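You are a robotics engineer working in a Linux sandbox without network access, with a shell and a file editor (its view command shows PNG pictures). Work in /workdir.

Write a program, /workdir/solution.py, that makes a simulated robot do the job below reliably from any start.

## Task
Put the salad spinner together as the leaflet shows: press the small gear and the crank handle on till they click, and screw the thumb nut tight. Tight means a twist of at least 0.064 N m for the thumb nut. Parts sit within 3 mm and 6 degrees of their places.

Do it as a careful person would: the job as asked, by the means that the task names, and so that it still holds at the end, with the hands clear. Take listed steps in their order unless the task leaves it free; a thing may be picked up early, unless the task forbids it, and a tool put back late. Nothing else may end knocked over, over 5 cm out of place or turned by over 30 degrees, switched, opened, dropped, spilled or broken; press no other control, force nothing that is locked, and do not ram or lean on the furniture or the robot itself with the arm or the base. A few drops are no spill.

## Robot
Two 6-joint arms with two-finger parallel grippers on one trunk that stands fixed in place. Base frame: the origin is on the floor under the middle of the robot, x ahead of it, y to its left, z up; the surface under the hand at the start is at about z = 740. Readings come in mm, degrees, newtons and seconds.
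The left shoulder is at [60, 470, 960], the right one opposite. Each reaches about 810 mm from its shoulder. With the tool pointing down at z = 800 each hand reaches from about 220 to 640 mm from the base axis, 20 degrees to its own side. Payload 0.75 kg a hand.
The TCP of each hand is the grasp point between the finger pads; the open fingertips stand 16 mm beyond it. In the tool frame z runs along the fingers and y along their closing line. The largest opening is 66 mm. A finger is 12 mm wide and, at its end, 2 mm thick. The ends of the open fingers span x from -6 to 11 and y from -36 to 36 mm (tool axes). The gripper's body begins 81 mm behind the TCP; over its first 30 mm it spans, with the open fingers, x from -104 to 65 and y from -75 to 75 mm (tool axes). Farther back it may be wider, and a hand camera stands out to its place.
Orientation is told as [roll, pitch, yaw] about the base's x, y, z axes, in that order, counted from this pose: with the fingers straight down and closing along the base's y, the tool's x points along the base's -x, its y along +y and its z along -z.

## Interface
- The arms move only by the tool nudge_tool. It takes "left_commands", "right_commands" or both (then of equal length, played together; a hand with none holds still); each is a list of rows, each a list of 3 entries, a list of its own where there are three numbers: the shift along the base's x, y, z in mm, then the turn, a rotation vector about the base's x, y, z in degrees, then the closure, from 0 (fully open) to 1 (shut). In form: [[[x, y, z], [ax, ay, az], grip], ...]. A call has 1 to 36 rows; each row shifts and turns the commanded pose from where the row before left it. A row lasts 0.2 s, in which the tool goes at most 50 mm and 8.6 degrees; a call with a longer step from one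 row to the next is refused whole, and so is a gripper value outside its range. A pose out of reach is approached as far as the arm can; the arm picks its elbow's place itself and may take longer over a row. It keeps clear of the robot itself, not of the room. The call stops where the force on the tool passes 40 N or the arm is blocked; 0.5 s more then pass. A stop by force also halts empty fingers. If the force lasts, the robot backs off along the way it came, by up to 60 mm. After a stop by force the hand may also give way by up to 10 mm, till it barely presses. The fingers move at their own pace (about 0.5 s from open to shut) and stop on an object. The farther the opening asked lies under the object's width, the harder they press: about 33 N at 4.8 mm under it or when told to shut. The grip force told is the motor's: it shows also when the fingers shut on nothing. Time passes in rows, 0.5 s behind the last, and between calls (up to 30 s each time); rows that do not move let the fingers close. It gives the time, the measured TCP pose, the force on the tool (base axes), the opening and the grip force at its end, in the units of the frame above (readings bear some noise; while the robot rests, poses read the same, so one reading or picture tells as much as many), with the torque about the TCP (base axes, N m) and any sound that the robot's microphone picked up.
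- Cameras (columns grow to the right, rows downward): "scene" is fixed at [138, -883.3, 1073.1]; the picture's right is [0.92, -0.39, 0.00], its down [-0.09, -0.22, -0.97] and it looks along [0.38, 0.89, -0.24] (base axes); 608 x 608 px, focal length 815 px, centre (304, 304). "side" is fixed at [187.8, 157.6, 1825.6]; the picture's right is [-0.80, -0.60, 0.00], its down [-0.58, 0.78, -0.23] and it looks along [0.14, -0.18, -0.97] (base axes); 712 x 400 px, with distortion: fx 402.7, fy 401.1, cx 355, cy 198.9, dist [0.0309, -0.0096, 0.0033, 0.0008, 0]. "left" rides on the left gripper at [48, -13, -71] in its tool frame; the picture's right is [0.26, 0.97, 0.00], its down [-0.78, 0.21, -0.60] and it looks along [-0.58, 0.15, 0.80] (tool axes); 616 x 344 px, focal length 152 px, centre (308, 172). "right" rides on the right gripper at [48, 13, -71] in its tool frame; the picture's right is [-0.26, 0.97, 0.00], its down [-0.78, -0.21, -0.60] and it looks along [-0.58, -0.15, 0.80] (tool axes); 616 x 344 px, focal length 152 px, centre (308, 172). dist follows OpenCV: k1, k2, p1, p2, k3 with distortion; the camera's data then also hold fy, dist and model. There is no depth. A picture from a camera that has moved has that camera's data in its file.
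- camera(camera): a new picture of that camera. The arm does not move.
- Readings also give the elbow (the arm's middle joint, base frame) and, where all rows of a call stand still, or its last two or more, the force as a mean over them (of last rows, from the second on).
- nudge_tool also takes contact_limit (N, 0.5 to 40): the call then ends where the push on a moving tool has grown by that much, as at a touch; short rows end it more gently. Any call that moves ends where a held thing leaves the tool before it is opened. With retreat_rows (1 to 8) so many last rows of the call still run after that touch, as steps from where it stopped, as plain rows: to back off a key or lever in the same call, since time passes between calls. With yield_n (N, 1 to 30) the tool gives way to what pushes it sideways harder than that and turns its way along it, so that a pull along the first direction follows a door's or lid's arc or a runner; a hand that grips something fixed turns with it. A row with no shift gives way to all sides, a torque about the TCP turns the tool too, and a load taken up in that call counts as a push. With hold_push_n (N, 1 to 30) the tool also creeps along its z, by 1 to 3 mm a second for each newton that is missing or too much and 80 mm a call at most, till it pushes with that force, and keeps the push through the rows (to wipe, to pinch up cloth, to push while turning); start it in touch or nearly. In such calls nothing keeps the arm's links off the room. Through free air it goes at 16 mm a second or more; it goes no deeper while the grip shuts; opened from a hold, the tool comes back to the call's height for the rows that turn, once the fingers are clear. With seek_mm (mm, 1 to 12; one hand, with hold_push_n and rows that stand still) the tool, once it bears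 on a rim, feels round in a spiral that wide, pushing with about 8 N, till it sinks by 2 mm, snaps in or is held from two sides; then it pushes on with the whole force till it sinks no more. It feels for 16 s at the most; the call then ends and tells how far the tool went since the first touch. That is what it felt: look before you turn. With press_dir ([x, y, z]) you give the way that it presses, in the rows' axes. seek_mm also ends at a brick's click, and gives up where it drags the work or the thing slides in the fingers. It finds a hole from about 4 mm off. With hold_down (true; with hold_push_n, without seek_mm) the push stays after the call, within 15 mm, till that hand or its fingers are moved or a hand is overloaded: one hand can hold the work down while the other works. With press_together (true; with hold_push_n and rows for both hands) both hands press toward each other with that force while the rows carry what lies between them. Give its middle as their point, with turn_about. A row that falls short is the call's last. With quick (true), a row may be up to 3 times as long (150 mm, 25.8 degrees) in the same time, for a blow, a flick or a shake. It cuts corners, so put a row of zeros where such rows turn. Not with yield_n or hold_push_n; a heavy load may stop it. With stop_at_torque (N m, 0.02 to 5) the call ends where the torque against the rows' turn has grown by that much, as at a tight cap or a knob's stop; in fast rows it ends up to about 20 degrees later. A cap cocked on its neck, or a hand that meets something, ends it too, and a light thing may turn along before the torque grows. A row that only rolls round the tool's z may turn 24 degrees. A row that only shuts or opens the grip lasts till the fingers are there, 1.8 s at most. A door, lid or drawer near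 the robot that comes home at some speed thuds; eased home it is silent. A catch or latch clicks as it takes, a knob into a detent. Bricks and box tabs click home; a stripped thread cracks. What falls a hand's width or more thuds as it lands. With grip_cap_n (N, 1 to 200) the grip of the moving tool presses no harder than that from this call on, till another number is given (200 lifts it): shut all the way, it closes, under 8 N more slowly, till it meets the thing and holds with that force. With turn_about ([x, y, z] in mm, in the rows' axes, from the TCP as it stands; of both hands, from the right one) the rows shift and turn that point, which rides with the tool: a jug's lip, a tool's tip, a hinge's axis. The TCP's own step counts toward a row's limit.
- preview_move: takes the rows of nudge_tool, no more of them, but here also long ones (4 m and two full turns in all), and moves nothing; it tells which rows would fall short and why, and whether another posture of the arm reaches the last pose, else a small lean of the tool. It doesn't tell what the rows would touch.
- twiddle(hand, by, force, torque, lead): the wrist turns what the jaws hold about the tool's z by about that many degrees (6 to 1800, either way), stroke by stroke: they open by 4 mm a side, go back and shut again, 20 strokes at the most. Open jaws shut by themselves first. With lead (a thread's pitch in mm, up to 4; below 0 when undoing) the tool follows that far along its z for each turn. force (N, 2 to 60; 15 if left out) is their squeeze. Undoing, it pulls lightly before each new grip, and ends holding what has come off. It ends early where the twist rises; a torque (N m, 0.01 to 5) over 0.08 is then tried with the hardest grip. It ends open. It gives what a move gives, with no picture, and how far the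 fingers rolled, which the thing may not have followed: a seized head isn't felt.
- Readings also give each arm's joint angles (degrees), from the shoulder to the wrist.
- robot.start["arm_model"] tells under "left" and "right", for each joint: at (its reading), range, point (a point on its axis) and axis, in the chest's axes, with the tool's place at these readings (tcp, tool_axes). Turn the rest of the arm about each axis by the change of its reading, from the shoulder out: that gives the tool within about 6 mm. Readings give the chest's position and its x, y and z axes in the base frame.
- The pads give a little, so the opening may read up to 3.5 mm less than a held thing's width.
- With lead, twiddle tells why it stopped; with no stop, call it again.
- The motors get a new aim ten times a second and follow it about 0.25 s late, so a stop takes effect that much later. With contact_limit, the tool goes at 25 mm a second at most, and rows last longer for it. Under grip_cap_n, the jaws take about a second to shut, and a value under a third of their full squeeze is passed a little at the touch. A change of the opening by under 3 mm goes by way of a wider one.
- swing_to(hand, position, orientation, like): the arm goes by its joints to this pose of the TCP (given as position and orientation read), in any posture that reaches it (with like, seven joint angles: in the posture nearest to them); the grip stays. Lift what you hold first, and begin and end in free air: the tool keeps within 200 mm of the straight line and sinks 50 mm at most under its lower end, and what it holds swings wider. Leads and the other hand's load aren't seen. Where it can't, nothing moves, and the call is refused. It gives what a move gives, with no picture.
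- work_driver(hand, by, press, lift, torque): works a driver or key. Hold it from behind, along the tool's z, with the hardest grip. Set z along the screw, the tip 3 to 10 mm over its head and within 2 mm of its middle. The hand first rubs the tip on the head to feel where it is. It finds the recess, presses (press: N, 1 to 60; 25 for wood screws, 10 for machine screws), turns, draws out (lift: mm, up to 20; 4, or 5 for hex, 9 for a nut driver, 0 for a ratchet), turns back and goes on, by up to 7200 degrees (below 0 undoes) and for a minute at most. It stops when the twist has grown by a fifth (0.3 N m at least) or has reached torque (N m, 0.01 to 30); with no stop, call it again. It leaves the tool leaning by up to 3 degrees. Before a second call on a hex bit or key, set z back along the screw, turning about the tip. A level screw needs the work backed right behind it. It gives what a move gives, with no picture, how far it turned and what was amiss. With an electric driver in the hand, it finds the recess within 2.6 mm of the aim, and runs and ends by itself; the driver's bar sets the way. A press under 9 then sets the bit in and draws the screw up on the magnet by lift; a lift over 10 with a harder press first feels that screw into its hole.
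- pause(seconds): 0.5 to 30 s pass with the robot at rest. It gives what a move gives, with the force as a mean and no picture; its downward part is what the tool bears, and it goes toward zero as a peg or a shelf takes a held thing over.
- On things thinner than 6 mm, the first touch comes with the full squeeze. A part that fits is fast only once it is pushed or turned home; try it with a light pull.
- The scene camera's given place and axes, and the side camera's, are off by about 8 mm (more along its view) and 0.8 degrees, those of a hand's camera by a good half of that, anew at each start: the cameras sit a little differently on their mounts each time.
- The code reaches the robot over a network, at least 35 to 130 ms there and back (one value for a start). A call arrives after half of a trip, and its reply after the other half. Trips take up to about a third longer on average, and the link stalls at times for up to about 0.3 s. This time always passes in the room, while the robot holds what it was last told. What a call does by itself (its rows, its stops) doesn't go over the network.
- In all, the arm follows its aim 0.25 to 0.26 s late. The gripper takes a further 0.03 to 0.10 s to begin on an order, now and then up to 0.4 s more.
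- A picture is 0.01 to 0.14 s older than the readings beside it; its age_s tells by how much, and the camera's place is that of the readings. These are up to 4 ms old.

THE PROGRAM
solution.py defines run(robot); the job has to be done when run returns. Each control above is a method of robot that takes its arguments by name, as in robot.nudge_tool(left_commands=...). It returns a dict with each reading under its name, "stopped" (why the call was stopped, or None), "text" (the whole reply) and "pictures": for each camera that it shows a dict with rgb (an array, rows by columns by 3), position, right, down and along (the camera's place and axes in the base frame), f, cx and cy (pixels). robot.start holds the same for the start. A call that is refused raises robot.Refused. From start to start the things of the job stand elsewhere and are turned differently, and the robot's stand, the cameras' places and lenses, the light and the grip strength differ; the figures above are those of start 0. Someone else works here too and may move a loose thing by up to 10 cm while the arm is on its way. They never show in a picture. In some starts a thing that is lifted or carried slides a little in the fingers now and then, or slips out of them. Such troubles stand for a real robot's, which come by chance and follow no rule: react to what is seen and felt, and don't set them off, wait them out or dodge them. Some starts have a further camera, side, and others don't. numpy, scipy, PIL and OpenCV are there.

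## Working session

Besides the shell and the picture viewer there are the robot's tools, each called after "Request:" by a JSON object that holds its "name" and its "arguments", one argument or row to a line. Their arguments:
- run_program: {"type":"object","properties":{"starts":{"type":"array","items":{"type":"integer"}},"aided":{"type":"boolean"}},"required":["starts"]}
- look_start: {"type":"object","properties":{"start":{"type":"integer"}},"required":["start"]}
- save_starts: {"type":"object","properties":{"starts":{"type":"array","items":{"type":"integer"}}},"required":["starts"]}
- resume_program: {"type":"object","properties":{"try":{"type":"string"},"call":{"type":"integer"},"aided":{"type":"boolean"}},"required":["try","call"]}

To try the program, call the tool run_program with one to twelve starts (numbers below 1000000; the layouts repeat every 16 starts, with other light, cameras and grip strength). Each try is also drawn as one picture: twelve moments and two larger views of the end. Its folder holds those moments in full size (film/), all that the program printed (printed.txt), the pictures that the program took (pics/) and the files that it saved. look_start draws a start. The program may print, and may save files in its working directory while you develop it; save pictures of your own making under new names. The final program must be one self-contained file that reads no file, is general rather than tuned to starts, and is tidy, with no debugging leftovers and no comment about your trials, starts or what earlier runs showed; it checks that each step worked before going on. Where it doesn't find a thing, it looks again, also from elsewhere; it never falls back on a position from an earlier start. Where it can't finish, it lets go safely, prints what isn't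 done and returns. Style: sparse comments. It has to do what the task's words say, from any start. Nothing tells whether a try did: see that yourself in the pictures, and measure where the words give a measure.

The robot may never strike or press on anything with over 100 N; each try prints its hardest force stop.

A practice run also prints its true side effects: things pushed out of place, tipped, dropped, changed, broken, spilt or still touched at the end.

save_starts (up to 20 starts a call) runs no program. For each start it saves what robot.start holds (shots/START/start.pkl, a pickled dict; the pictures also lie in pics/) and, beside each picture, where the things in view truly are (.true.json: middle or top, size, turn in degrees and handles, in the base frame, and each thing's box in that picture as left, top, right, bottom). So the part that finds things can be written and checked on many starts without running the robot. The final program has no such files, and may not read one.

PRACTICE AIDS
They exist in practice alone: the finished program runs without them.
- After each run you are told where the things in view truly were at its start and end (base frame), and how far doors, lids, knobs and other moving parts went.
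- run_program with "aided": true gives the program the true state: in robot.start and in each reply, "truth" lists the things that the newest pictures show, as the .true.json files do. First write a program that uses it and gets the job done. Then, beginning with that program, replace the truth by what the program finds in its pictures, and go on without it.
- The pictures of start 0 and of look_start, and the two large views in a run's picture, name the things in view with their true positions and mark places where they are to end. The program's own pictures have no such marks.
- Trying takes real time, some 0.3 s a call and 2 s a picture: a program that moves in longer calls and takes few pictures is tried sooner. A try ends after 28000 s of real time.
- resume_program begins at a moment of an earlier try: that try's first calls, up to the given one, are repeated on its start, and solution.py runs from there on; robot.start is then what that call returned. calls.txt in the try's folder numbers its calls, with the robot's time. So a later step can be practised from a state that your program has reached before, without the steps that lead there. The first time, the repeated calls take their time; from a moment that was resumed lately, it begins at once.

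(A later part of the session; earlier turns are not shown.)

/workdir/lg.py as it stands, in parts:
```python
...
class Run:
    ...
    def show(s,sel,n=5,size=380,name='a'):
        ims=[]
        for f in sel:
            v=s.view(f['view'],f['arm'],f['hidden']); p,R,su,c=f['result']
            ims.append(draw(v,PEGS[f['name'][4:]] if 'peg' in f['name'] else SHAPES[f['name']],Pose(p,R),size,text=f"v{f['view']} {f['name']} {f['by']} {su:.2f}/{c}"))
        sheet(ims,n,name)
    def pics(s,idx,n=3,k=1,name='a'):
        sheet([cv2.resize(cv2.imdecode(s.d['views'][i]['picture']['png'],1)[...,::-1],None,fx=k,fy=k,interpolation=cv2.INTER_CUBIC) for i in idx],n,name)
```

```bash
cd /workdir && cat src/50_job.py; echo ------; cat hook.py; echo ------; cat xr.py; echo -----; cat build.py; echo -----; cat lg.py
```

```text
# ---------------------------------------------------------------- the job

TIPS = {"basket": 14, "disc": 11, "lid": 10.5, "gear": 2, "wheel": 10, "nut": 3.5, "handle": 10}
WIDTHS = {"basket": 23.6, "disc": 10.5, "lid": 27, "gear": 31, "wheel": 20.4, "nut": 25.6, "handle": 22}
HEIGHTS = {"bowl": 86, "basket": 64, "disc": 44, "lid": 54, "gear": 14, "wheel": 37, "nut": 14, "handle": 30}
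SMALL = ("gear", "wheel", "nut", "handle")


def tool_frame(yaw, lean):
    return spin(yaw) @ rot([0, -lean, 0]) @ DOWN


def gripper_points(width):
    body = np.mgrid[-104:66:13, -75:76:15, -81:-80].reshape(3, -1).T
    camera = np.mgrid[35:66:15, -30:31:15, -62:-61].reshape(3, -1).T
    fingers = [(a + (b - a) * t) for s in finger_solids(width) for a, b in zip(s[:4], s[4:]) for t in (0, 0.5)]
    return np.vstack([body, camera, fingers])


class Job:
    def __init__(self, robot):
        self.link = Link(robot)
        self.arms = {side: Arm(self.link, side) for side in SIDE}
        self.calibration = Calibration(self.arms.values())
        self.parts, self.mounted, self.views = {}, [], []
        self.ceiling = 870.0

    # ------------------------------------------------------------ looking round

    def take(self, side):
        """That arm, with the other one out of its way."""
        for arm in self.arms.values():
            rest = np.array([300.0, 350.0 * SIDE[arm.side], 1000.0])
            if arm.side != side and norm(arm.pose[0] - rest) > 40:
                arm.travel(rest, DOWN, 960.0, 45.0)
        return self.arms[side]

    def facing(self, arm, p, reach=REACH):
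        """The most upright pose of the tool at p, looking away from the shoulder."""
        yaw = heading(p - arm.shoulder)
        lean = next((a for a in range(41) if arm.stretch(p, tool_frame(yaw, a)) < reach), 40)
        return yaw, lean

    def look_from(self, arm, p):
        R = tool_frame(*self.facing(arm, p))
        arm.closure = 0.0
        arm.travel(arm.drawn_in(p, R), R, self.ceiling + 25, 45.0)
        return arm.look()

    def set_up_cameras(self):
        start = self.link.reading
        for side, arm in self.arms.items():
            views = [View(arm, start["pictures"][side], arm.width)] if side in start["pictures"] else [arm.look()]
            arm.bias = views[0].read[0] - arm.read("position")
            for x in (320, 500):
                arm.travel(np.array([x, 240.0 * SIDE[side], 1000.0]), DOWN, 960.0, 45.0)
                views.append(arm.look())
            arm.lens = calibrate_lens(side, [v for v in views if v.width > 60])
            for view in views:
                view.place().maps.clear()
            arm.gain = white_balance(views[1])
            for view in views:
                view.maps.clear()
            self.views += views

    def survey(self):
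        self.set_up_cameras()
        for view in self.views:
            for name in ("lid", "disc"):
                pose = detect(view, name)
                if pose and pose.score > 0.7:
                    self.calibration.add(view, name, pose, TABLE + 4, name)
        self.calibration.update()
        self.find_parts(FACES)
        for side, name in (("left", "disc"), ("right", "lid")):
            arm = self.take(side)
            for back in (70, -30):
                p = self.parts[name].p
                view = self.look_from(arm, flat(p - back * unit(flat(p - arm.shoulder)), 865.0))
                pose = detect(view, name, near=p, within=120)
                if pose:
                    self.calibration.add(view, name, pose, TABLE + 4, name)
            self.calibration.update()
        self.find_parts(FACES)

    def find_parts(self, names):
        for name in names:
            avoid = [(self.parts[n].p, 85) for n in ("bowl", "lid", "disc", "basket") if name in SMALL and n in self.parts]
            found = [(pose.score / (1 + (norm(flat(pose.p - view.eye)) / 400) ** 2), i, pose)
                     for i, view in enumerate(self.views) for pose in [detect(view.place(), name, avoid=avoid)] if pose]
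            if found:
                self.parts[name] = max(found)[2]

    # ------------------------------------------------------------ picking up

    def obstacles(self, name):
        """Upright cylinders: x, y, radius, top."""
        found = [(*pose.p[:2], 92 if other == "bowl" else FACES[other][0] + 3, pose.p[2] + HEIGHTS[other] + 8 * (other == "bowl"))
                 for other, pose in self.parts.items() if other != name]
        return np.array(found)

    def grasp_pose(self, name, pose, R):
        low = min((R @ [x, 0, 15.65])[2] for x in (-1, 8.65))
        return flat(pose.p - R @ [0.3 if name == "nut" else 2.5, 0, 10], pose.p[2] + TIPS[name] - low)

    def plan_grasp(self, arm, name, pose, lean):
        """The cost and the tool's pose of the best grasp that leans by at least that much."""
        natural = heading(pose.p - arm.shoulder)
        middle, span = (heading(-pose.R[:, 0]), 20) if name in ("lid", "wheel") else (natural, 150)
        points, obstacles, best = gripper_points(WIDTHS[name] + 18), self.obstacles(name), (np.inf, None, None)
        for turn in range(-span, span + 1, 10):
            for tilt in np.arange(lean, 41, 2.0):
                R = tool_frame(middle + turn, tilt)
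                p = self.grasp_pose(name, pose, R)
                if arm.stretch(p + 40 * UP, R) < REACH:
                    world = (p + points @ R.T)[:, None]
                    gap = np.maximum(np.linalg.norm(world[..., :2] - obstacles[:, :2], axis=2) - obstacles[:, 2],
                                     world[..., 2] - obstacles[:, 3]).min()
                    roll = abs(arm.inverse(p, R)[5])
                    cost = tilt - lean + abs(turn) / span * 3 + 2 * max(12 - gap, 0) + 5 * max(roll - 160, 0)
                    best = min(best, (cost, p, R), key=lambda c: c[0])
                    break
        return best

    def pick(self, arm, name, lean):
        for attempt in range(6):
            _, p, R = self.plan_grasp(arm, name, self.parts[name], lean)
            arm.closure = 0.0
            arm.travel(arm.drawn_in(p + 45 * UP, R), R, self.ceiling + 25 if norm(flat(arm.pose[0] - p)) > 25 else 0)
            view = arm.look()
            pose = detect(view, name, self.parts[name].p[2], self.parts[name].p, 120)
            if pose is None:
                raise Failed(f"{name} not found")
            self.parts[name] = pose
            _, q, Q = self.plan_grasp(arm, name, pose, lean)
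            if norm(q - p) > 20 or norm(rotvec(Q @ R.T)) > 25:
                continue
            arm.closure = 1 - (WIDTHS[name] + 18) / OPEN
            arm.move(q + 24 * UP, Q)
            arm.lower(q, Q)
            arm.grip(0)
            p, R = arm.pose
            arm.holds, arm.held = name, Pose(R.T @ (pose.p - p) * [1, 0, 1], R.T @ pose.R)
            arm.move(p + 25 * UP, R, 8.0)
            return

    def measure_held(self, arm, view):
        name = arm.holds
        guess = Pose(view.p + view.R @ arm.held.p, view.R @ arm.held.R)
        pose = fit(HELD[name], [view], slide(HELD[name], view, guess), (4, 2, 1.5), (3, 1, 3), (1.0, 3.0),
                   3.0 if name in ("gear", "wheel") else 0.01, spin(heading(view.R[:, 1]) - 90))
        arm.held = Pose(view.R.T @ (pose.p - view.p), view.R.T @ pose.R)
        view.hide([pose.p + solid @ pose.R.T for solid in SHAPES[name].solids])
        return pose

    def move_bowl(self, arm, spot):
        pose = detect(self.look_from(arm, flat(self.parts["bowl"].p, 880)), "bowl", TABLE, self.parts["bowl"].p, 130)
        out = unit(flat(arm.shoulder - pose.p))
        R = rot(np.cross(UP, out) * 11) @ spin(heading(out * SIDE[arm.side]) - 90) @ DOWN
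        p = flat(pose.p + out * 85.5 - R[:, 0] * 2.5, TABLE + 80)
        arm.closure = 0.45
        arm.travel(p - 45 * R[:, 2], R, 0)
        arm.move(p - 15 * R[:, 2], R, 10.0)
        arm.lower(p, R)
        arm.grip(0)
        p, R = arm.pose
        there = p + flat(spot - pose.p)
        arm.move(p + 45 * UP, R, 8.0)
        arm.move(there + 45 * UP, R, 12.0)
        arm.lower(there - 3 * UP, R)
        arm.grip(30)
        arm.move(arm.pose[0] - 50 * R[:, 2], R, 15.0)
        self.parts["bowl"] = Pose(flat(spot, TABLE))
------


# ================================================================ dev hooks
import pickle, base64, traceback, time
np.set_printoptions(precision=2, suppress=True, linewidth=220)
LOG, FITS, STATES, TRUTH = [], [], {}, {}
_call, _look, _fit = Link.call, Arm.look, fit
KNOWN = ('left_', 'right_', 'chest', 'clock', 'taken', 'stops so far', 'left joints', 'right joints')
def call(self, name, **k):
    r = _call(self, name, **k)
    LOG.append((name, k, {a: b for a, b in r.items() if a != 'pictures'}))
    for t in r.get('truth', []): TRUTH[t['name'].split()[1]] = t
    for l in r['text'].splitlines():
        if not l.startswith(KNOWN): print(f'   [{len(LOG)}] {l[:170]}')
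    return r
Link.call = call
_vinit = View.__init__
VIEWS = []
def vinit(self, arm, picture, width):
    _vinit(self, arm, picture, width); self.index = len(VIEWS); self.call = len(LOG)
    VIEWS.append(dict(side=arm.side, call=len(LOG), width=width, picture={**{a: b for a, b in picture.items() if a != 'rgb'}, 'png': cv2.imencode('.png', np.ascontiguousarray(picture['rgb']))[1]}, truth=dict(TRUTH)))
View.__init__ = vinit
def fit(shape, views, guess, *a, **k):
    r = _fit(shape, views, guess, *a, **k); v = views[0]
    name = next((n for D in (SHAPES, HELD) for n, s in D.items() if s is shape), next(("peg "+n for n, s in PEGS.items() if s is shape), None) or '?')
    FITS.append(dict(view=v.index, name=name, guess=(guess.p, guess.R), args=(a, k), result=(r.p, r.R, r.support, r.count), hidden=v.hidden,
                     arm=(v.arm.offset.copy(), v.arm.lens, v.arm.gain, v.arm.bias), by=traceback.extract_stack()[-2].name, by2=traceback.extract_stack()[-3].name))
    return r
def freeze(o):
    if isinstance(o, Pose): return ('Pose', dict(o.__dict__))
    if isinstance(o, dict): return {a: freeze(b) for a, b in o.items()}
    return o
def thaw(o):
    if isinstance(o, tuple) and len(o) == 2 and isinstance(o[0], str) and o[0] == 'Pose':
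        p = Pose([0, 0, 0]); p.__dict__.update(o[1]); return p
    if isinstance(o, dict): return {a: thaw(b) for a, b in o.items()}
    return o
def mark(job, tag):
    STATES[tag] = pickle.dumps(dict(call=len(LOG), job={a: freeze(b) for a, b in job.__dict__.items() if a not in ('link', 'arms', 'calibration', 'views')},
        arms={s: {a: freeze(b) for a, b in m.__dict__.items() if a != 'link'} for s, m in job.arms.items()},
        sight=[(s[0].side,) + tuple(s[1:]) for s in job.calibration.sightings]))
    print(f'== {tag} at call {len(LOG)} clock {job.link.reading["clock"]} pics {len(VIEWS)}')
def restore(job, blob):
    d = pickle.loads(base64.b64decode(blob)); job.__dict__.update(thaw(d['job']))
    for s, m in job.arms.items(): m.__dict__.update(thaw(d['arms'][s]))
    job.calibration.sightings = [(job.arms[s[0]],) + tuple(s[1:]) for s in d['sight']]
def dump():
    pickle.dump(dict(log=LOG, fits=FITS, views=VIEWS, states=STATES), open('log.pkl', 'wb'))
def tr(name):
    t = TRUTH.get(name)
    return f"true {t['centre'][:2]} z{t['foot_top_z']} yaw{t['yaw']} tilt{t['tilt']}" if t else ''
def ps(p): return f'{p.p} tilt {rotvec(swing(UP, p.R[:, 2]))[:2]} yaw {heading(p.R[:, 0]):.1f} s{p.support:.2f}/{p.count}'
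------
def run(robot):
    for t in robot.start.get('truth', []): TRUTH[t['name'].split()[1]] = t
    j=Job(robot)
    if STATE: restore(j,STATE)
    try: go(j)
    except Exception: traceback.print_exc(file=__import__('sys').stdout)
    dump()
-----
import sys,glob,pickle,base64
# usage: build.py [exp.py [run tag]]   (no args: final program)
src=''.join(open(f).read() for f in sorted(glob.glob('/workdir/src/*.py')))
if len(sys.argv)>1:
    src+=open('/workdir/hook.py').read()
    blob=None
    if len(sys.argv)>2:
        d=pickle.load(open(glob.glob(f'/workdir/runs/{sys.argv[2]}*/log.pkl')[0],'rb')); b=d['states'][sys.argv[3]]; print('resume at call',pickle.loads(b)['call']); blob=base64.b64encode(b).decode()
    src+=f'\nSTATE={blob!r}\n'+open(sys.argv[1]).read()
open('/workdir/solution.py','w').write(src); compile(src,'s','exec')
-----
from dev import *
def ori(o): return Rotation.from_euler('xyz',o,degrees=True).as_matrix()@DOWN
class Run:
    def __init__(s,tag):
        s.dir=glob.glob(f'/workdir/runs/{tag}*/')[0]; s.d=pickle.load(open(s.dir+'log.pkl','rb')); s.log=s.d['log']; s.fits=s.d['fits']; s.cache={}
    def view(s,i,arm=None,hidden=()):
        r=s.d['views'][i]; a=FakeArm(r['side'])
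        if arm is None: arm=next((f['arm'] for f in s.fits[::-1] if f['view']==i),None) or next(f['arm'] for f in s.fits[::-1] if s.d['views'][f['view']]['side']==r['side'])
        a.offset,a.lens,a.gain,a.bias=arm
        pic=dict(r['picture']); pic['rgb']=cv2.imdecode(pic['png'],1); v=View(a,pic,r['width']); v.hide(hidden); v.truth=r['truth']; v.call=r['call']; return v
    def calls(s,a,b,h):
        for i in range(a,min(b,len(s.log))):
            n,k,r=s.log[i]
            if 'clock' not in r: print(i+1,n,k); continue
            rows=k.get(h+'_commands'); d=np.sum([x[0] for x in rows],0) if rows else None; w=np.sum([x[1] for x in rows],0) if rows else None
            print(i+1,n[:5],r['clock'],'n',len(rows or ()),d,w,'->',r[h+'_position'],r[h+'_orientation'],'F',r[h+'_ft_force'],'w',r[h+'_gripper_width'],r['stopped'] or '')
    def show(s,sel,n=5,size=380,name='a'):
        ims=[]
        for f in sel:
            v=s.view(f['view'],f['arm'],f['hidden']); p,R,su,c=f['result']
            ims.append(draw(v,PEGS[f['name'][4:]] if 'peg' in f['name'] else SHAPES[f['name']],Pose(p,R),size,text=f"v{f['view']} {f['name']} {f['by']} {su:.2f}/{c}"))
        sheet(ims,n,name)
    def pics(s,idx,n=3,k=1,name='a'):
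        sheet([cv2.resize(cv2.imdecode(s.d['views'][i]['picture']['png'],1)[...,::-1],None,fx=k,fy=k,interpolation=cv2.INTER_CUBIC) for i in idx],n,name)
```

```bash
cd /workdir && for f in x5.py x6.py x7.py; do echo "=== $f"; cat $f; done; cat dev.py util.py
```

```text
=== x5.py
def run(robot):
    for t in robot.start.get('truth', []): TRUTH[t['name'].split()[1]] = t
    j=Job(robot)
    try: go(j)
    except Exception: traceback.print_exc(file=__import__('sys').stdout)
    dump()
def go(j):
    j.survey()
    for n,p in j.parts.items(): print(n,ps(p),tr(n))
    for a in j.arms.values(): print(a.side,a.offset,a.gain,a.bias)
    mark(j,'survey')
    j.move_bowl(j.take('right'),np.array([390.,-5,740])); print(tr('bowl')); mark(j,'bowl')
    for name,under,side,zu,entry,seat in (('basket','bowl','left',740,765,749),('disc','basket','left',749,813,807),('lid','disc','right',807,851,820)):
        arm=j.take(side); c=j.parts['bowl'].p
        v=j.look_from(arm,flat(c,j.ceiling+20)); t=detect(v,under,zu,c,120); print('target',ps(t),tr(under))
        lean=j.facing(arm,flat(t.p,885 if name=='lid' else 850),570)[1]
        j.pick(arm,name,lean); print('held',lean,arm.width,arm.held.p,ps(arm.part_pose()),tr(name))
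        part=arm.part_pose(); turn=heading(t.p-arm.shoulder)-heading(arm.pose[1][:,1])+90 if name!='lid' else heading(arm.shoulder-t.p)-heading(part.R[:,0])
        Q=spin(heading(part.R[:,0])+turn); top=880 if name=='lid' else 856
        p,R=arm.tool_pose(flat(t.p,top),Q); arm.travel(arm.drawn_in(p,R),R,p[2],25.); print('meas',ps(j.measure_held(arm,arm.look())),arm.width,arm.held.p,tr(name))
        if name=='basket': arm.move(*arm.tool_pose(flat(t.p,825),Q),12.)
        arm.lower(*arm.tool_pose(flat(t.p,entry+7),Q)); print('low',ps(arm.part_pose()),tr(name))
        arm.aim(arm.held.p,flat(t.p,entry),.7); print('aim',ps(arm.part_pose()),tr(name))
        arm.dip(arm.part_pose().p[2]-entry+3); print('dip',ps(arm.part_pose()),tr(name))
        left=arm.push(*arm.tool_pose(flat(t.p,seat-6),Q),4.); print('push',left,ps(arm.part_pose()),tr(name))
        arm.grip(WIDTHS[name]+14); p,R=arm.pose; arm.holds=None; arm.move(p+UP*35,R,10.)
        v=j.look_from(arm,flat(c,j.ceiling+35)); t=detect(v,name,seat,c,60); print('after',ps(t),tr(name))
        j.parts[name]=t; j.ceiling=max(j.ceiling,t.p[2]+HEIGHTS[name]+10)
        mark(j,name)
=== x6.py
def run(robot):
    for t in robot.start.get('truth', []): TRUTH[t['name'].split()[1]] = t
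    j=Job(robot)
    if STATE: restore(j,STATE)
    try: go(j)
    except Exception: traceback.print_exc(file=__import__('sys').stdout)
    dump()
def go(j):
    arm=j.arms['right']; lid=j.parts['lid']; name='gear'
    j.pick(arm,name,j.facing(arm,flat(lid.p,880),570)[1]); print('held',arm.width,arm.held.p,ps(arm.part_pose()),tr(name))
    out=unit(flat(lid.p-arm.shoulder)); tip=lid.at(0,31)
    Q=spin(heading(arm.part_pose().R[:,0])+heading(out)-heading(arm.pose[1][:,1])+90)
    for k,(up,far) in enumerate(((45,0),(30,10),(14,25),(14,-45))):
        p,R=arm.tool_pose(tip+UP*up+out*far,Q)
        if k: arm.move(p,R,12.)
        else: arm.travel(p,R,p[2],25.)
        v=arm.look(); h=j.measure_held(arm,v); l=fit(SHAPES['lid'],[v],lid,(6,3,2,1.5),(10,10,3),1.5)
        t=fit(PEGS['gear'],[v],Pose(l.at(0,31),l.R),(4,2,1.5),(3,3,.01),.01)
        print('held',arm.held.p,ps(h),tr(name)); print('   lid',ps(l),'peg',t.p,t.support,t.count)
        if k==2: peg,held=t.p,arm.held
    arm.held=held; mark(j,'hover')
    arm.move(*arm.tool_pose(peg+UP*25,Q)); arm.lower(*arm.tool_pose(peg+UP*7,Q)); print('low',ps(arm.part_pose()),tr(name))
    arm.aim(arm.held.p,peg,.4); print('aim',ps(arm.part_pose()),tr(name)); mark(j,'aimed')
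    arm.dip(arm.part_pose().p[2]-peg[2]+4); print('dip',ps(arm.part_pose()),arm.read('ft_force'),tr(name))
    _send=arm.send
    def send(path):
        r=_send(path); print('   ',ps(arm.part_pose())[:48],arm.read('ft_force'),tr(name),tr('lid')[:20]); return r
    arm.send=send
    print('left',arm.push(*arm.tool_pose(peg-UP*14,Q),28.)); del arm.send
    j.measure_held(arm,arm.look()); print(arm.held.p)
    arm.grip(WIDTHS[name]+14); p,R=arm.pose; arm.holds=None; arm.move(p+UP*45,R,10.)
    v=j.look_from(arm,flat(lid.p-out*15,j.ceiling+25)); t=detect(v,name,841,lid.p,40); print('after',ps(t),tr(name),tr('lid'))
    j.parts[name]=t; mark(j,name)
=== x7.py
def run(robot):
    for t in robot.start.get('truth', []): TRUTH[t['name'].split()[1]] = t
    j=Job(robot)
    if STATE: restore(j,STATE)
    try: go(j)
    except Exception: traceback.print_exc(file=__import__('sys').stdout)
    dump()
def verbose(arm,name):
    _send=arm.send
    def send(path):
        r=_send(path); print('   ',ps(arm.part_pose())[:58],arm.read('ft_force'),tr(name),tr('gear')[5:]); return r
    arm.send=send
def go(j):
    arm=j.arms['right']; lid=j.parts['lid']; name='wheel'; gear=j.parts['gear']
    v=arm.look(); lid=detect(v,'lid',820,lid.p,30)
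    stud=fit(PEGS['wheel'],[v],Pose(lid.at(STUD,54)),(4,2,1.5),(2,2,.01),.01).p; j.parts['lid']=lid
    phi=heading(gear.p-stud); alpha=wrap(heading(gear.R[:,0])-phi-180,30); yaw=phi+180+wrap(6-.4*alpha,12); print('stud',stud,phi,alpha,yaw)
    j.pick(arm,name,j.facing(arm,flat(stud,905),570)[1]); print('held',arm.width,arm.held.p,ps(arm.part_pose()),tr(name))
    out=unit(flat(lid.p-arm.shoulder)); side=np.cross(UP,out); Q=spin(yaw)
    for k,(up,far,s) in enumerate(((32,0,0),(25,0,50),(25,0,-50))):
        p,R=arm.tool_pose(stud+UP*up+out*far+side*s,Q)
        if k: arm.move(p,R,12.)
        else: arm.travel(p,R,p[2],25.)
        v=arm.look(); h=j.measure_held(arm,v); l=fit(SHAPES['lid'],[v],lid,(6,3,2,1.5),(10,10,3),1.5)
        t=fit(PEGS['wheel'],[v],Pose(l.at(STUD,54),l.R),(4,2,1.5),(3,3,.01),.01)
        print('held',arm.held.p,ps(h),tr(name)); print('   lid',ps(l),'peg',t.p,t.support,t.count)
    peg=stud
    arm.move(*arm.tool_pose(peg+UP*25,Q)); arm.lower(*arm.tool_pose(peg+UP*7,Q)); print('low',ps(arm.part_pose()),tr(name))
    arm.aim(arm.held.p,peg,.4); print('aim',ps(arm.part_pose()),tr(name))
    arm.dip(arm.part_pose().p[2]-peg[2]+4); print('dip',ps(arm.part_pose()),arm.read('ft_force'),tr(name))
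    verbose(arm,name); print('left',arm.push(*arm.tool_pose(peg-UP*36,Q),8.)); del arm.send
    j.measure_held(arm,arm.look()); print(arm.held.p)
    arm.grip(WIDTHS[name]+14); p,R=arm.pose; arm.holds=None; arm.move(p+UP*45,R,10.)
    v=j.look_from(arm,flat(stud-out*15,j.ceiling+25)); t=detect(v,name,842,stud,40); print('after',ps(t),tr(name),tr('lid'))
    j.parts[name]=wheel=t; mark(j,name)
    name='nut'
    j.pick(arm,name,0); print('held',arm.width,arm.held.p,ps(arm.part_pose()),tr(name))
    Q=spin(heading(arm.part_pose().R[:,0])+heading(out)-heading(arm.pose[1][:,1])+90); peg=wheel.at(0,32)
    for k,(up,far,s) in enumerate(((30,10,0),(14,25,0))):
        p,R=arm.tool_pose(peg+UP*up+out*far+side*s,Q)
        if k: arm.move(p,R,12.)
        else: arm.travel(p,R,p[2],25.)
        v=arm.look(); h=j.measure_held(arm,v); l=fit(SHAPES['wheel'],[v],wheel,(4,2,1.5),(5,5,2),1.,3.)
        print('held',arm.held.p,ps(h),tr(name)); print('   wheel',ps(l))
    peg=l.at(0,32)
    arm.move(*arm.tool_pose(peg+UP*25,Q)); arm.lower(*arm.tool_pose(peg+UP*7,Q)); print('low',ps(arm.part_pose()),tr(name))
    arm.aim(arm.held.p,peg,.4); print('aim',ps(arm.part_pose()),tr(name))
    arm.dip(arm.part_pose().p[2]-peg[2]+4); print('dip',ps(arm.part_pose()),arm.read('ft_force'),tr(name))
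    verbose(arm,name); print('left',arm.push(*arm.tool_pose(peg-UP*10,Q),4.)); del arm.send
    j.measure_held(arm,arm.look()); print(arm.held.p); mark(j,'nut on')
import glob,pickle,json,sys,time
exec(''.join(open(f).read() for f in sorted(glob.glob('/workdir/src/[123]*.py'))))
from util import load,truth,crop
np.set_printoptions(precision=2,suppress=True,linewidth=200)
class FakeArm:
    def __init__(s,side): s.side=side; s.lens=mount(side); s.gain=np.ones(3); s.bias=np.zeros(3); s.offset=np.zeros(6)
    def forward(s,q): return forward(s.side,q+s.offset)
def start_view(s,h):
    st=load(s); a=FakeArm(h); v=View(a,st['pictures'][h],st[h+'_gripper_width'])
    a.lens=calibrate_lens(h,[v]); v.place(); v.maps={}; a.gain=white_balance(v); v.maps={}
    return v
def views_of(run,start):
    L=pickle.load(open(f'/workdir/runs/{run}/log.pkl','rb')); st=load(start); last=st
    arms={h:FakeArm(h) for h in SIDE}; V={}
    for h in SIDE: V[h]=View(arms[h],st['pictures'][h],st[h+'_gripper_width'])
    for i,(n,k,r) in enumerate(L):
        if 'left_position' in r: last=r
        if n=='camera' and k['camera'] in SIDE:
            h=k['camera']; V[i]=View(arms[h],r['pictures'][h],last[h+'_gripper_width']); V[i].reading=last
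    for h in SIDE:
        o=[v for v in V.values() if v.arm.side==h and v.width>60][:4]
        arms[h].lens=calibrate_lens(h,o); V[h].place(); V[h].maps={}; arms[h].gain=white_balance(V[h])
    for v in V.values(): v.place(); v.maps={}
    return V,arms
def draw(view,shape,pose,size=440,half=None,gam=.8,text=''):
    E=shape.outline(view,pose.p,pose.R,1.5)
    U=np.vstack([e[1] for e in E]) if E else view.pixels(pose.p)[None]
    c=(U.min(0)+U.max(0))/2; half=half or max(np.ptp(U,axis=0).max()*.58,15); k=size/2/half
    o=cv2.warpAffine(np.ascontiguousarray(view.rgb[...,::-1]),np.array([[k,0,size/2-k*c[0]],[0,k,size/2-k*c[1]]]),(size,size),flags=cv2.INTER_CUBIC)
    o=(255*(np.clip(o,0,255)/255)**gam).astype(np.uint8)
    for u in U: cv2.circle(o,tuple(np.rint(((u-c)*k+size/2)*16).astype(int)),12,(255,0,255),-1,cv2.LINE_AA,4)
    if text: cv2.putText(o,text,(3,13),0,.42,(0,255,255),1,cv2.LINE_AA)
    return o
def sheet(ims,n=3,name='a'):
    ims=list(ims)
    while len(ims)%n: ims.append(np.zeros_like(ims[0]))
    cv2.imwrite(f'/workdir/v/{name}.png',np.vstack([np.hstack(ims[i:i+n]) for i in range(0,len(ims),n)]))
import pickle,cv2,numpy as np,json,glob
def load(s): return pickle.load(open(f'/workdir/shots/{s}/start.pkl','rb'))
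def truth(s):
    T={}
    for f in glob.glob(f'/workdir/shots/{s}/pics/*.true.json'):
        for t in json.load(open(f))['things']: T[t['name']]=t
    return T
def crop(im,x0,y0,x1,y1,k):
    return cv2.resize(im[y0:y1,x0:x1],None,fx=k,fy=k,interpolation=cv2.INTER_CUBIC)
def grid(im,x0,y0,x1,y1,k,st=20,gam=.6):
    o=crop(im,x0,y0,x1,y1,k); o=(255*(o/255)**gam).astype(np.uint8)
    for x in range(-(-x0//st)*st,x1,st):
        cv2.putText(o,str(x),(int((x-x0+.5)*k)-10,10),0,.35,(255,0,0),1)
        for y in range(-(-y0//st)*st,y1,st): cv2.circle(o,(int((x-x0+.5)*k),int((y-y0+.5)*k)),1,(0,0,255),-1)
    for y in range(-(-y0//st)*st,y1,st): cv2.putText(o,str(y),(0,int((y-y0+.5)*k)+4),0,.35,(255,0,0),1)
    return o
```

```bash
cd /workdir && cat runs/016*/printed.txt | cut -c1-230; tail -5 runs/016*/calls.txt
```

```text
stud [355.36 -42.55 875.  ] 51.006908795318886 -13.233219830219042 230.3001967274065
held 20.8 [ 4.3 -0.  25.6] [ 378.27 -437.69  767.63] tilt [-0.02  0.47] yaw 148.4 s0.00/0 true [373.0, -429.0] z[768.0, 805.0] yaw149.0 tilt0
held [ 5.79  0.05 26.77] [357.52 -47.87 902.03] tilt [ 6.26 -5.21] yaw -130.8 s0.23/81 true [350.0, -49.0] z[900.0, 940.0] yaw-125.0 tilt1
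   lid [385.37  -2.21 820.83] tilt [0.04 0.  ] yaw -128.0 s1.00/91 peg [354.9  -41.25 874.81] 0.0 0
held [ 5.91  0.12 26.38] [315.12 -11.09 899.97] tilt [ 0.85 -0.16] yaw -129.6 s0.24/85 true [309.0, -11.0] z[893.0, 942.0] yaw-124.0 tilt7
   lid [385.33  -1.91 821.23] tilt [0.09 0.27] yaw -128.0 s1.00/70 peg [355.11 -41.01 875.31] 0.0 0
held [ 5.93  0.02 25.89] [399.31 -72.4  898.76] tilt [ 1.16 -0.29] yaw -130.0 s0.23/81 true [394.0, -71.0] z[891.0, 941.0] yaw-124.0 tilt8
   lid [385.05  -2.39 821.27] tilt [0.11 0.  ] yaw -128.0 s1.00/104 peg [355.91 -41.76 875.19] 0.2857142857142857 6
low [357.08 -42.89 882.47] tilt [0.   0.08] yaw -129.8 s0.00/0 true [352.0, -42.0] z[874.0, 925.0] yaw-124.0 tilt9
aim [355.88 -41.69 877.05] tilt [0.5  0.57] yaw -129.7 s0.00/0 true [351.0, -40.0] z[868.0, 920.0] yaw-124.0 tilt9
dip [357.21 -40.43 873.99] tilt [0.68 0.31] yaw -129.7 s0.00/0 [-4.  -5.5  4. ] true [353.0, -39.0] z[862.0, 923.0] yaw-122.0 tilt15
    [355.92 -44.29 865.48] tilt [-0.4   0.39] yaw -129.8 s0.00 [6.2 9.4 8.1] true [352.0, -42.0] z[850.0, 920.0] yaw-120.0 tilt21 [382.0, 3.0] z[841.0, 855.0] yaw9.0 tilt0
    [355.93 -44.08 864.98] tilt [-0.18 -0.15] yaw -129.9 s0.00 [ 3.4  5.7 17. ] true [352.0, -42.0] z[850.0, 920.0] yaw-120.0 tilt20 [382.0, 3.0] z[841.0, 855.0] yaw9.0 tilt0
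    [355.89 -44.18 864.62] tilt [ 0.12 -0.26] yaw -129.7 s0.00 [ 3.2  3.9 18.1] true [352.0, -42.0] z[850.0, 920.0] yaw-119.0 tilt20 [382.0, 3.0] z[841.0, 855.0] yaw9.0 tilt0
    [355.15 -44.98 859.66] tilt [-0.38  0.25] yaw -129.8 s0.00 [-4.7 -6.8  7.9] true [351.0, -44.0] z[851.0, 908.0] yaw-116.0 tilt11 [382.0, 3.0] z[841.0, 855.0] yaw9.0 tilt0
    [354.78 -45.4  853.17] tilt [-0.83  0.47] yaw -129.6 s0.00 [ 3.7  5.5 11.8] true [350.0, -45.0] z[847.0, 897.0] yaw-116.0 tilt7 [382.0, 3.0] z[841.0, 855.0] yaw9.0 tilt0
    [354.96 -45.01 850.  ] tilt [-0.59  0.29] yaw -129.6 s0.00 [ 2.7  5.5 14.5] true [350.0, -45.0] z[845.0, 893.0] yaw-116.0 tilt6 [383.0, 3.0] z[841.0, 855.0] yaw9.0 tilt0
    [355.   -45.15 849.16] tilt [-0.44  0.17] yaw -129.6 s0.00 [ 3.9  3.9 15.9] true [350.0, -45.0] z[844.0, 892.0] yaw-116.0 tilt6 [383.0, 3.0] z[841.0, 855.0] yaw9.0 tilt0
    [355.   -45.15 848.66] tilt [-0.44  0.17] yaw -129.6 s0.00 [ 2.7  3.3 16.3] true [350.0, -45.0] z[844.0, 891.0] yaw-116.0 tilt6 [383.0, 3.0] z[841.0, 855.0] yaw9.0 tilt0
    [354.95 -44.88 847.72] tilt [-0.28  0.05] yaw -129.6 s0.00 [ 2.2  3.1 16. ] true [350.0, -45.0] z[843.0, 890.0] yaw-116.0 tilt5 [383.0, 3.0] z[841.0, 855.0] yaw9.0 tilt0
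    [354.8  -44.95 843.37] tilt [-0.44  0.17] yaw -129.6 s0.00 [-5.4 -9.  11.5] true [350.0, -46.0] z[840.0, 884.0] yaw-116.0 tilt4 [383.0, 3.0] z[841.0, 855.0] yaw9.0 tilt0
    [355.46 -43.63 842.31] tilt [-0.26 -0.09] yaw -130.1 s0.00 [-4.7 -7.5 11.2] true [350.0, -45.0] z[840.0, 881.0] yaw-116.0 tilt3 [384.0, 4.0] z[841.0, 855.0] yaw9.0 tilt0
    [355.44 -43.62 841.91] tilt [-0.26 -0.09] yaw -130.2 s0.00 [ 1.1  1.4 14.4] true [350.0, -45.0] z[840.0, 880.0] yaw-116.0 tilt2 [384.0, 4.0] z[841.0, 855.0] yaw9.0 tilt0
    [355.54 -43.72 841.61] tilt [-0.26 -0.09] yaw -130.2 s0.00 [ 0.9  1.3 18.8] true [350.0, -45.0] z[840.0, 880.0] yaw-116.0 tilt1 [384.0, 4.0] z[841.0, 855.0] yaw9.0 tilt0
    [355.5 -43.7 841.5] tilt [-0.2  -0.01] yaw -130.2 s0.00/0 [-4.  -6.1 20.6] true [350.0, -45.0] z[840.0, 879.0] yaw-116.0 tilt1 [384.0, 4.0] z[841.0, 855.0] yaw9.0 tilt0
    [355.16 -44.16 842.15] tilt [-0.41  0.03] yaw -130.4 s0.00 [-5.9 -9.9 -0.3] true [350.0, -45.0] z[840.0, 880.0] yaw-116.0 tilt1 [384.0, 4.0] z[841.0, 855.0] yaw9.0 tilt0
left 2.4743716952722252
[ 2.69  0.15 24.17]
after [356.32 -39.54 840.41] tilt [0.11 0.18] yaw -116.4 s0.64/161 true [348.0, -44.0] z[841.0, 878.0] yaw-116.0 tilt0 true [382.0, 5.0] z[820.0, 874.0] yaw-126.0 tilt0
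== wheel at call 50 clock 296.2 pics 7
held 25.8 [ 0.89  0.   18.43] [ 424.23 -305.35  767.65] tilt [ 0.03 -0.32] yaw 0.1 s0.00/0 true [424.0, -301.0] z[769.0, 783.0] yaw-22.0 tilt0
held [ 1.47  0.12 18.44] [363.05 -30.29 897.22] tilt [-0.59  0.36] yaw 30.7 s0.86/36 true [359.0, -25.0] z[896.0, 911.0] yaw8.0 tilt1
   wheel [356.47 -39.92 840.73] tilt [0.48 0.39] yaw -116.5 s0.63/182
held [ 1.13  0.05 18.98] [370.27 -18.81 885.86] tilt [-0.11  0.12] yaw 30.7 s0.95/41 true [366.0, -14.0] z[886.0, 900.0] yaw8.0 tilt0
   wheel [355.55 -39.93 842.53] tilt [0.46 0.04] yaw -116.4 s0.63/213
low [355.45 -41.11 882.39] tilt [ 0.06 -0.01] yaw 30.8 s0.00/0 true [352.0, -36.0] z[879.0, 893.0] yaw10.0 tilt0
aim [355.82 -39.33 880.48] tilt [ 0.31 -0.18] yaw 30.8 s0.00/0 true [352.0, -35.0] z[877.0, 891.0] yaw10.0 tilt0
dip [356.44 -37.76 876.97] tilt [ 0.53 -0.2 ] yaw 30.8 s0.00/0 [-1.9 -3.3  9.1] true [353.0, -33.0] z[874.0, 888.0] yaw10.0 tilt0
    [356.44 -37.66 876.97] tilt [ 0.53 -0.2 ] yaw 30.8 s0.00/0 [ 0.   0.  13.7] true [353.0, -33.0] z[874.0, 888.0] yaw10.0 tilt0 [383.0, 5.0] z[841.0, 855.0] yaw9.0 tilt0
    [356.69 -37.46 876.57] tilt [ 0.56 -0.34] yaw 30.8 s0.00/0 [ 2.6  3.2 18.1] true [353.0, -33.0] z[873.0, 888.0] yaw10.0 tilt1 [383.0, 5.0] z[841.0, 855.0] yaw9.0 tilt0
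    [356.91 -37.23 876.87] tilt [ 0.64 -0.39] yaw 30.8 s0.00/0 [-4.8 -6.7 -1.6] true [353.0, -33.0] z[874.0, 888.0] yaw10.0 tilt1 [383.0, 5.0] z[841.0, 855.0] yaw9.0 tilt0
left 12.051320048133107
[ 1.1   0.22 21.9 ]
== nut on at call 74 clock 321.6 pics 11
262 319.1 s nudge_tool
263 319.9 s nudge_tool
264 320.8 s nudge_tool
265 321.6 s nudge_tool
266 321.7 s camera
```

```bash
cd /workdir && cat > t19.py <<'E'
from lg import *
r=Run('016')
print([(i,v['side'],v['call'],v['width']) for i,v in enumerate(r.d['views'])])
r.pics(range(0,6),2,1.3)
E
python3 t19.py
```

```text
[(0, 'right', 1, 66.1), (1, 'right', 4, 66.1), (2, 'right', 13, 20.7), (3, 'right', 15, 20.7), (4, 'right', 17, 20.7), (5, 'right', 46, 20.3), (6, 'right', 50, 65.6), (7, 'right', 53, 65.6), (8, 'right', 62, 25.8), (9, 'right', 64, 25.8), (10, 'right', 74, 25.7)]
```

View /workdir/v/a.png

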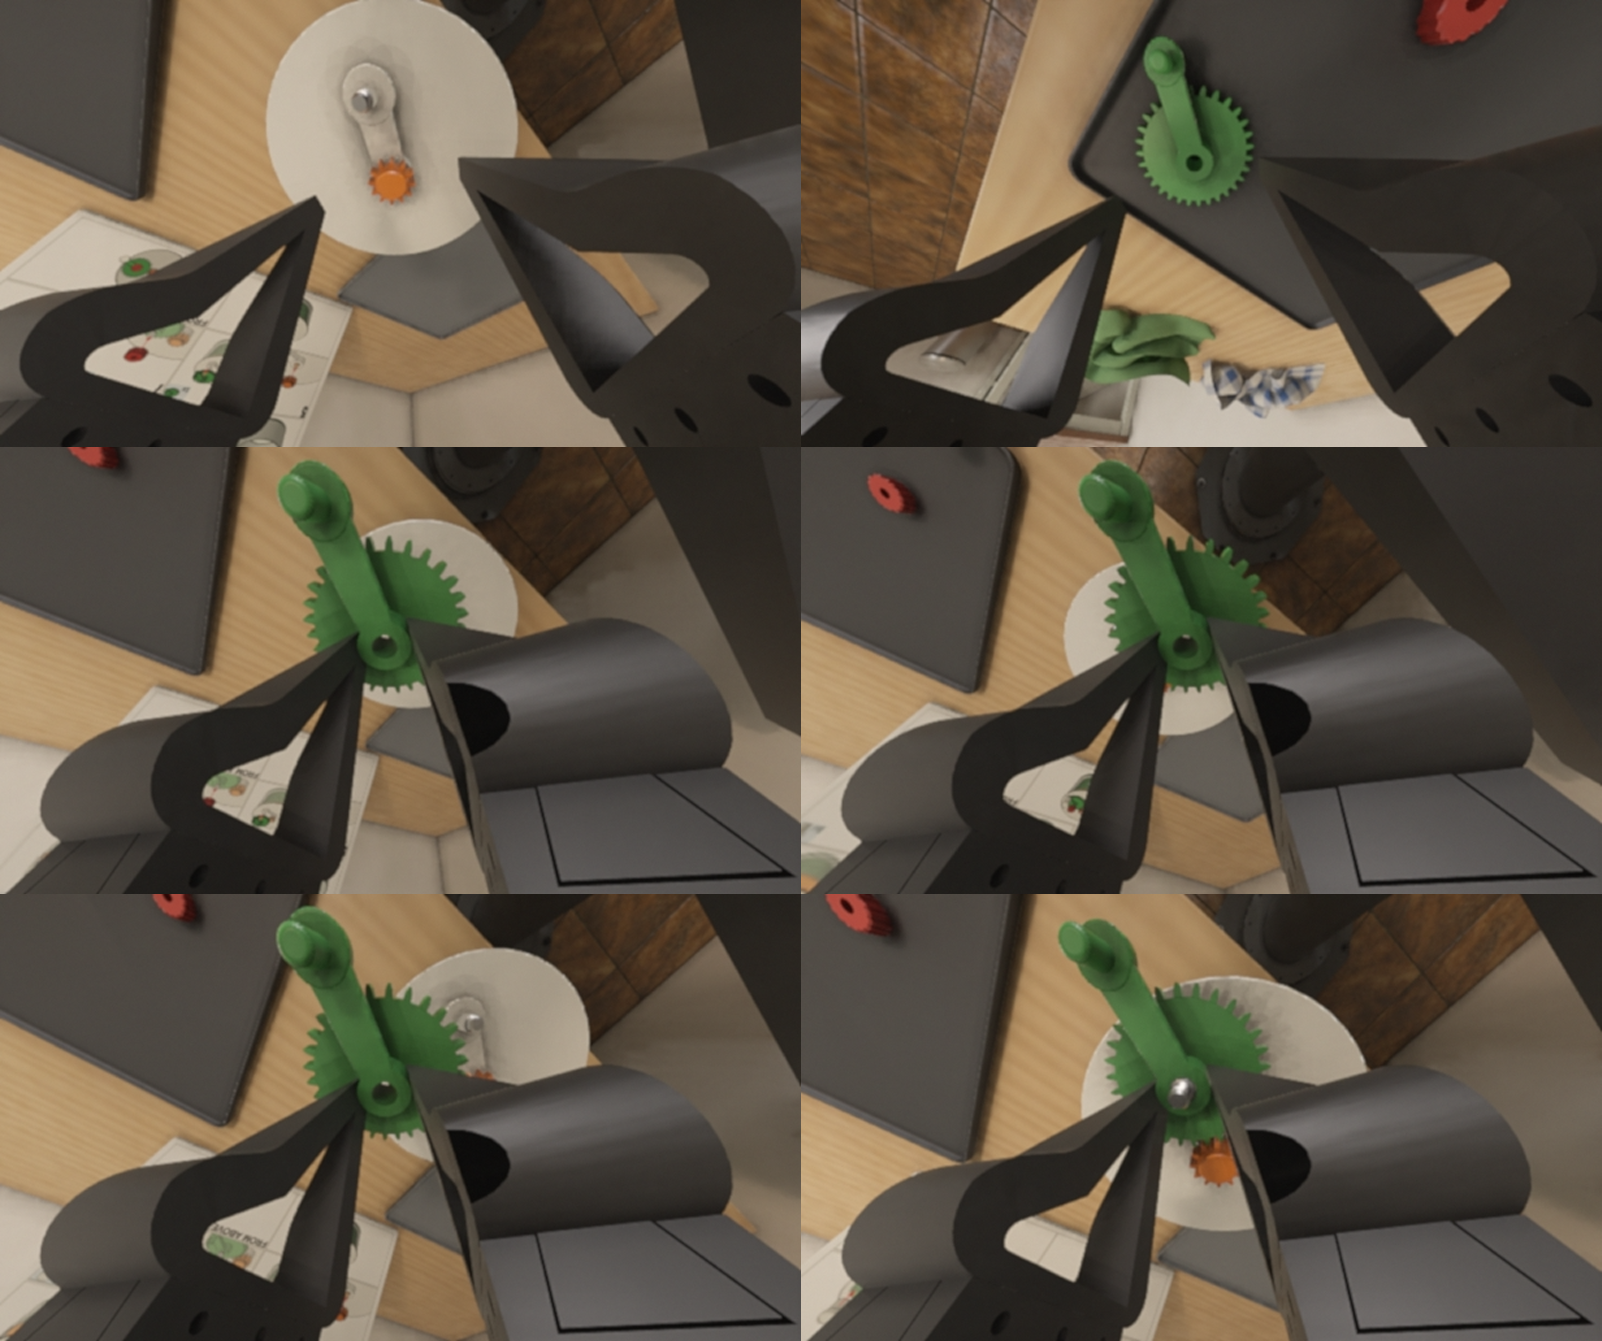

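```bash
cd /workdir && cat > t19.py <<'E'
from lg import *
r=Run('016')
for i,f in enumerate(r.fits): print(i,f['view'],f['name'],f['by'],f['result'][2:])
sel=[f for f in r.fits if f['name']=='wheel']
r.show([sel[i] for i in (0,1,3,4,5,6)],3,520)
E
python3 t19.py
```

```text
0 0 lid detect (0.831858407079646, 188)
1 0 peg wheel go (0.56, 14)
2 1 wheel detect (0.664576802507837, 212)
3 2 wheel measure_held (0.2288135593220339, 81)
4 2 lid go (1.0, 91)
5 2 peg wheel go (0.0, 0)
6 3 wheel measure_held (0.24495677233429394, 85)
7 3 lid go (1.0, 70)
8 3 peg wheel go (0.0, 0)
9 4 wheel measure_held (0.2334293948126801, 81)
10 4 lid go (1.0, 104)
11 4 peg wheel go (0.2857142857142857, 6)
12 5 wheel measure_held (0.4556213017751479, 154)
13 6 wheel detect (0.6363636363636364, 161)
14 7 nut detect (0.7272727272727273, 40)
15 8 nut measure_held (0.8571428571428571, 36)
16 8 wheel go (0.6341463414634146, 182)
17 9 nut measure_held (0.9534883720930233, 41)
18 9 wheel go (0.6339285714285714, 213)
19 10 nut measure_held (0.8604651162790697, 37)
```

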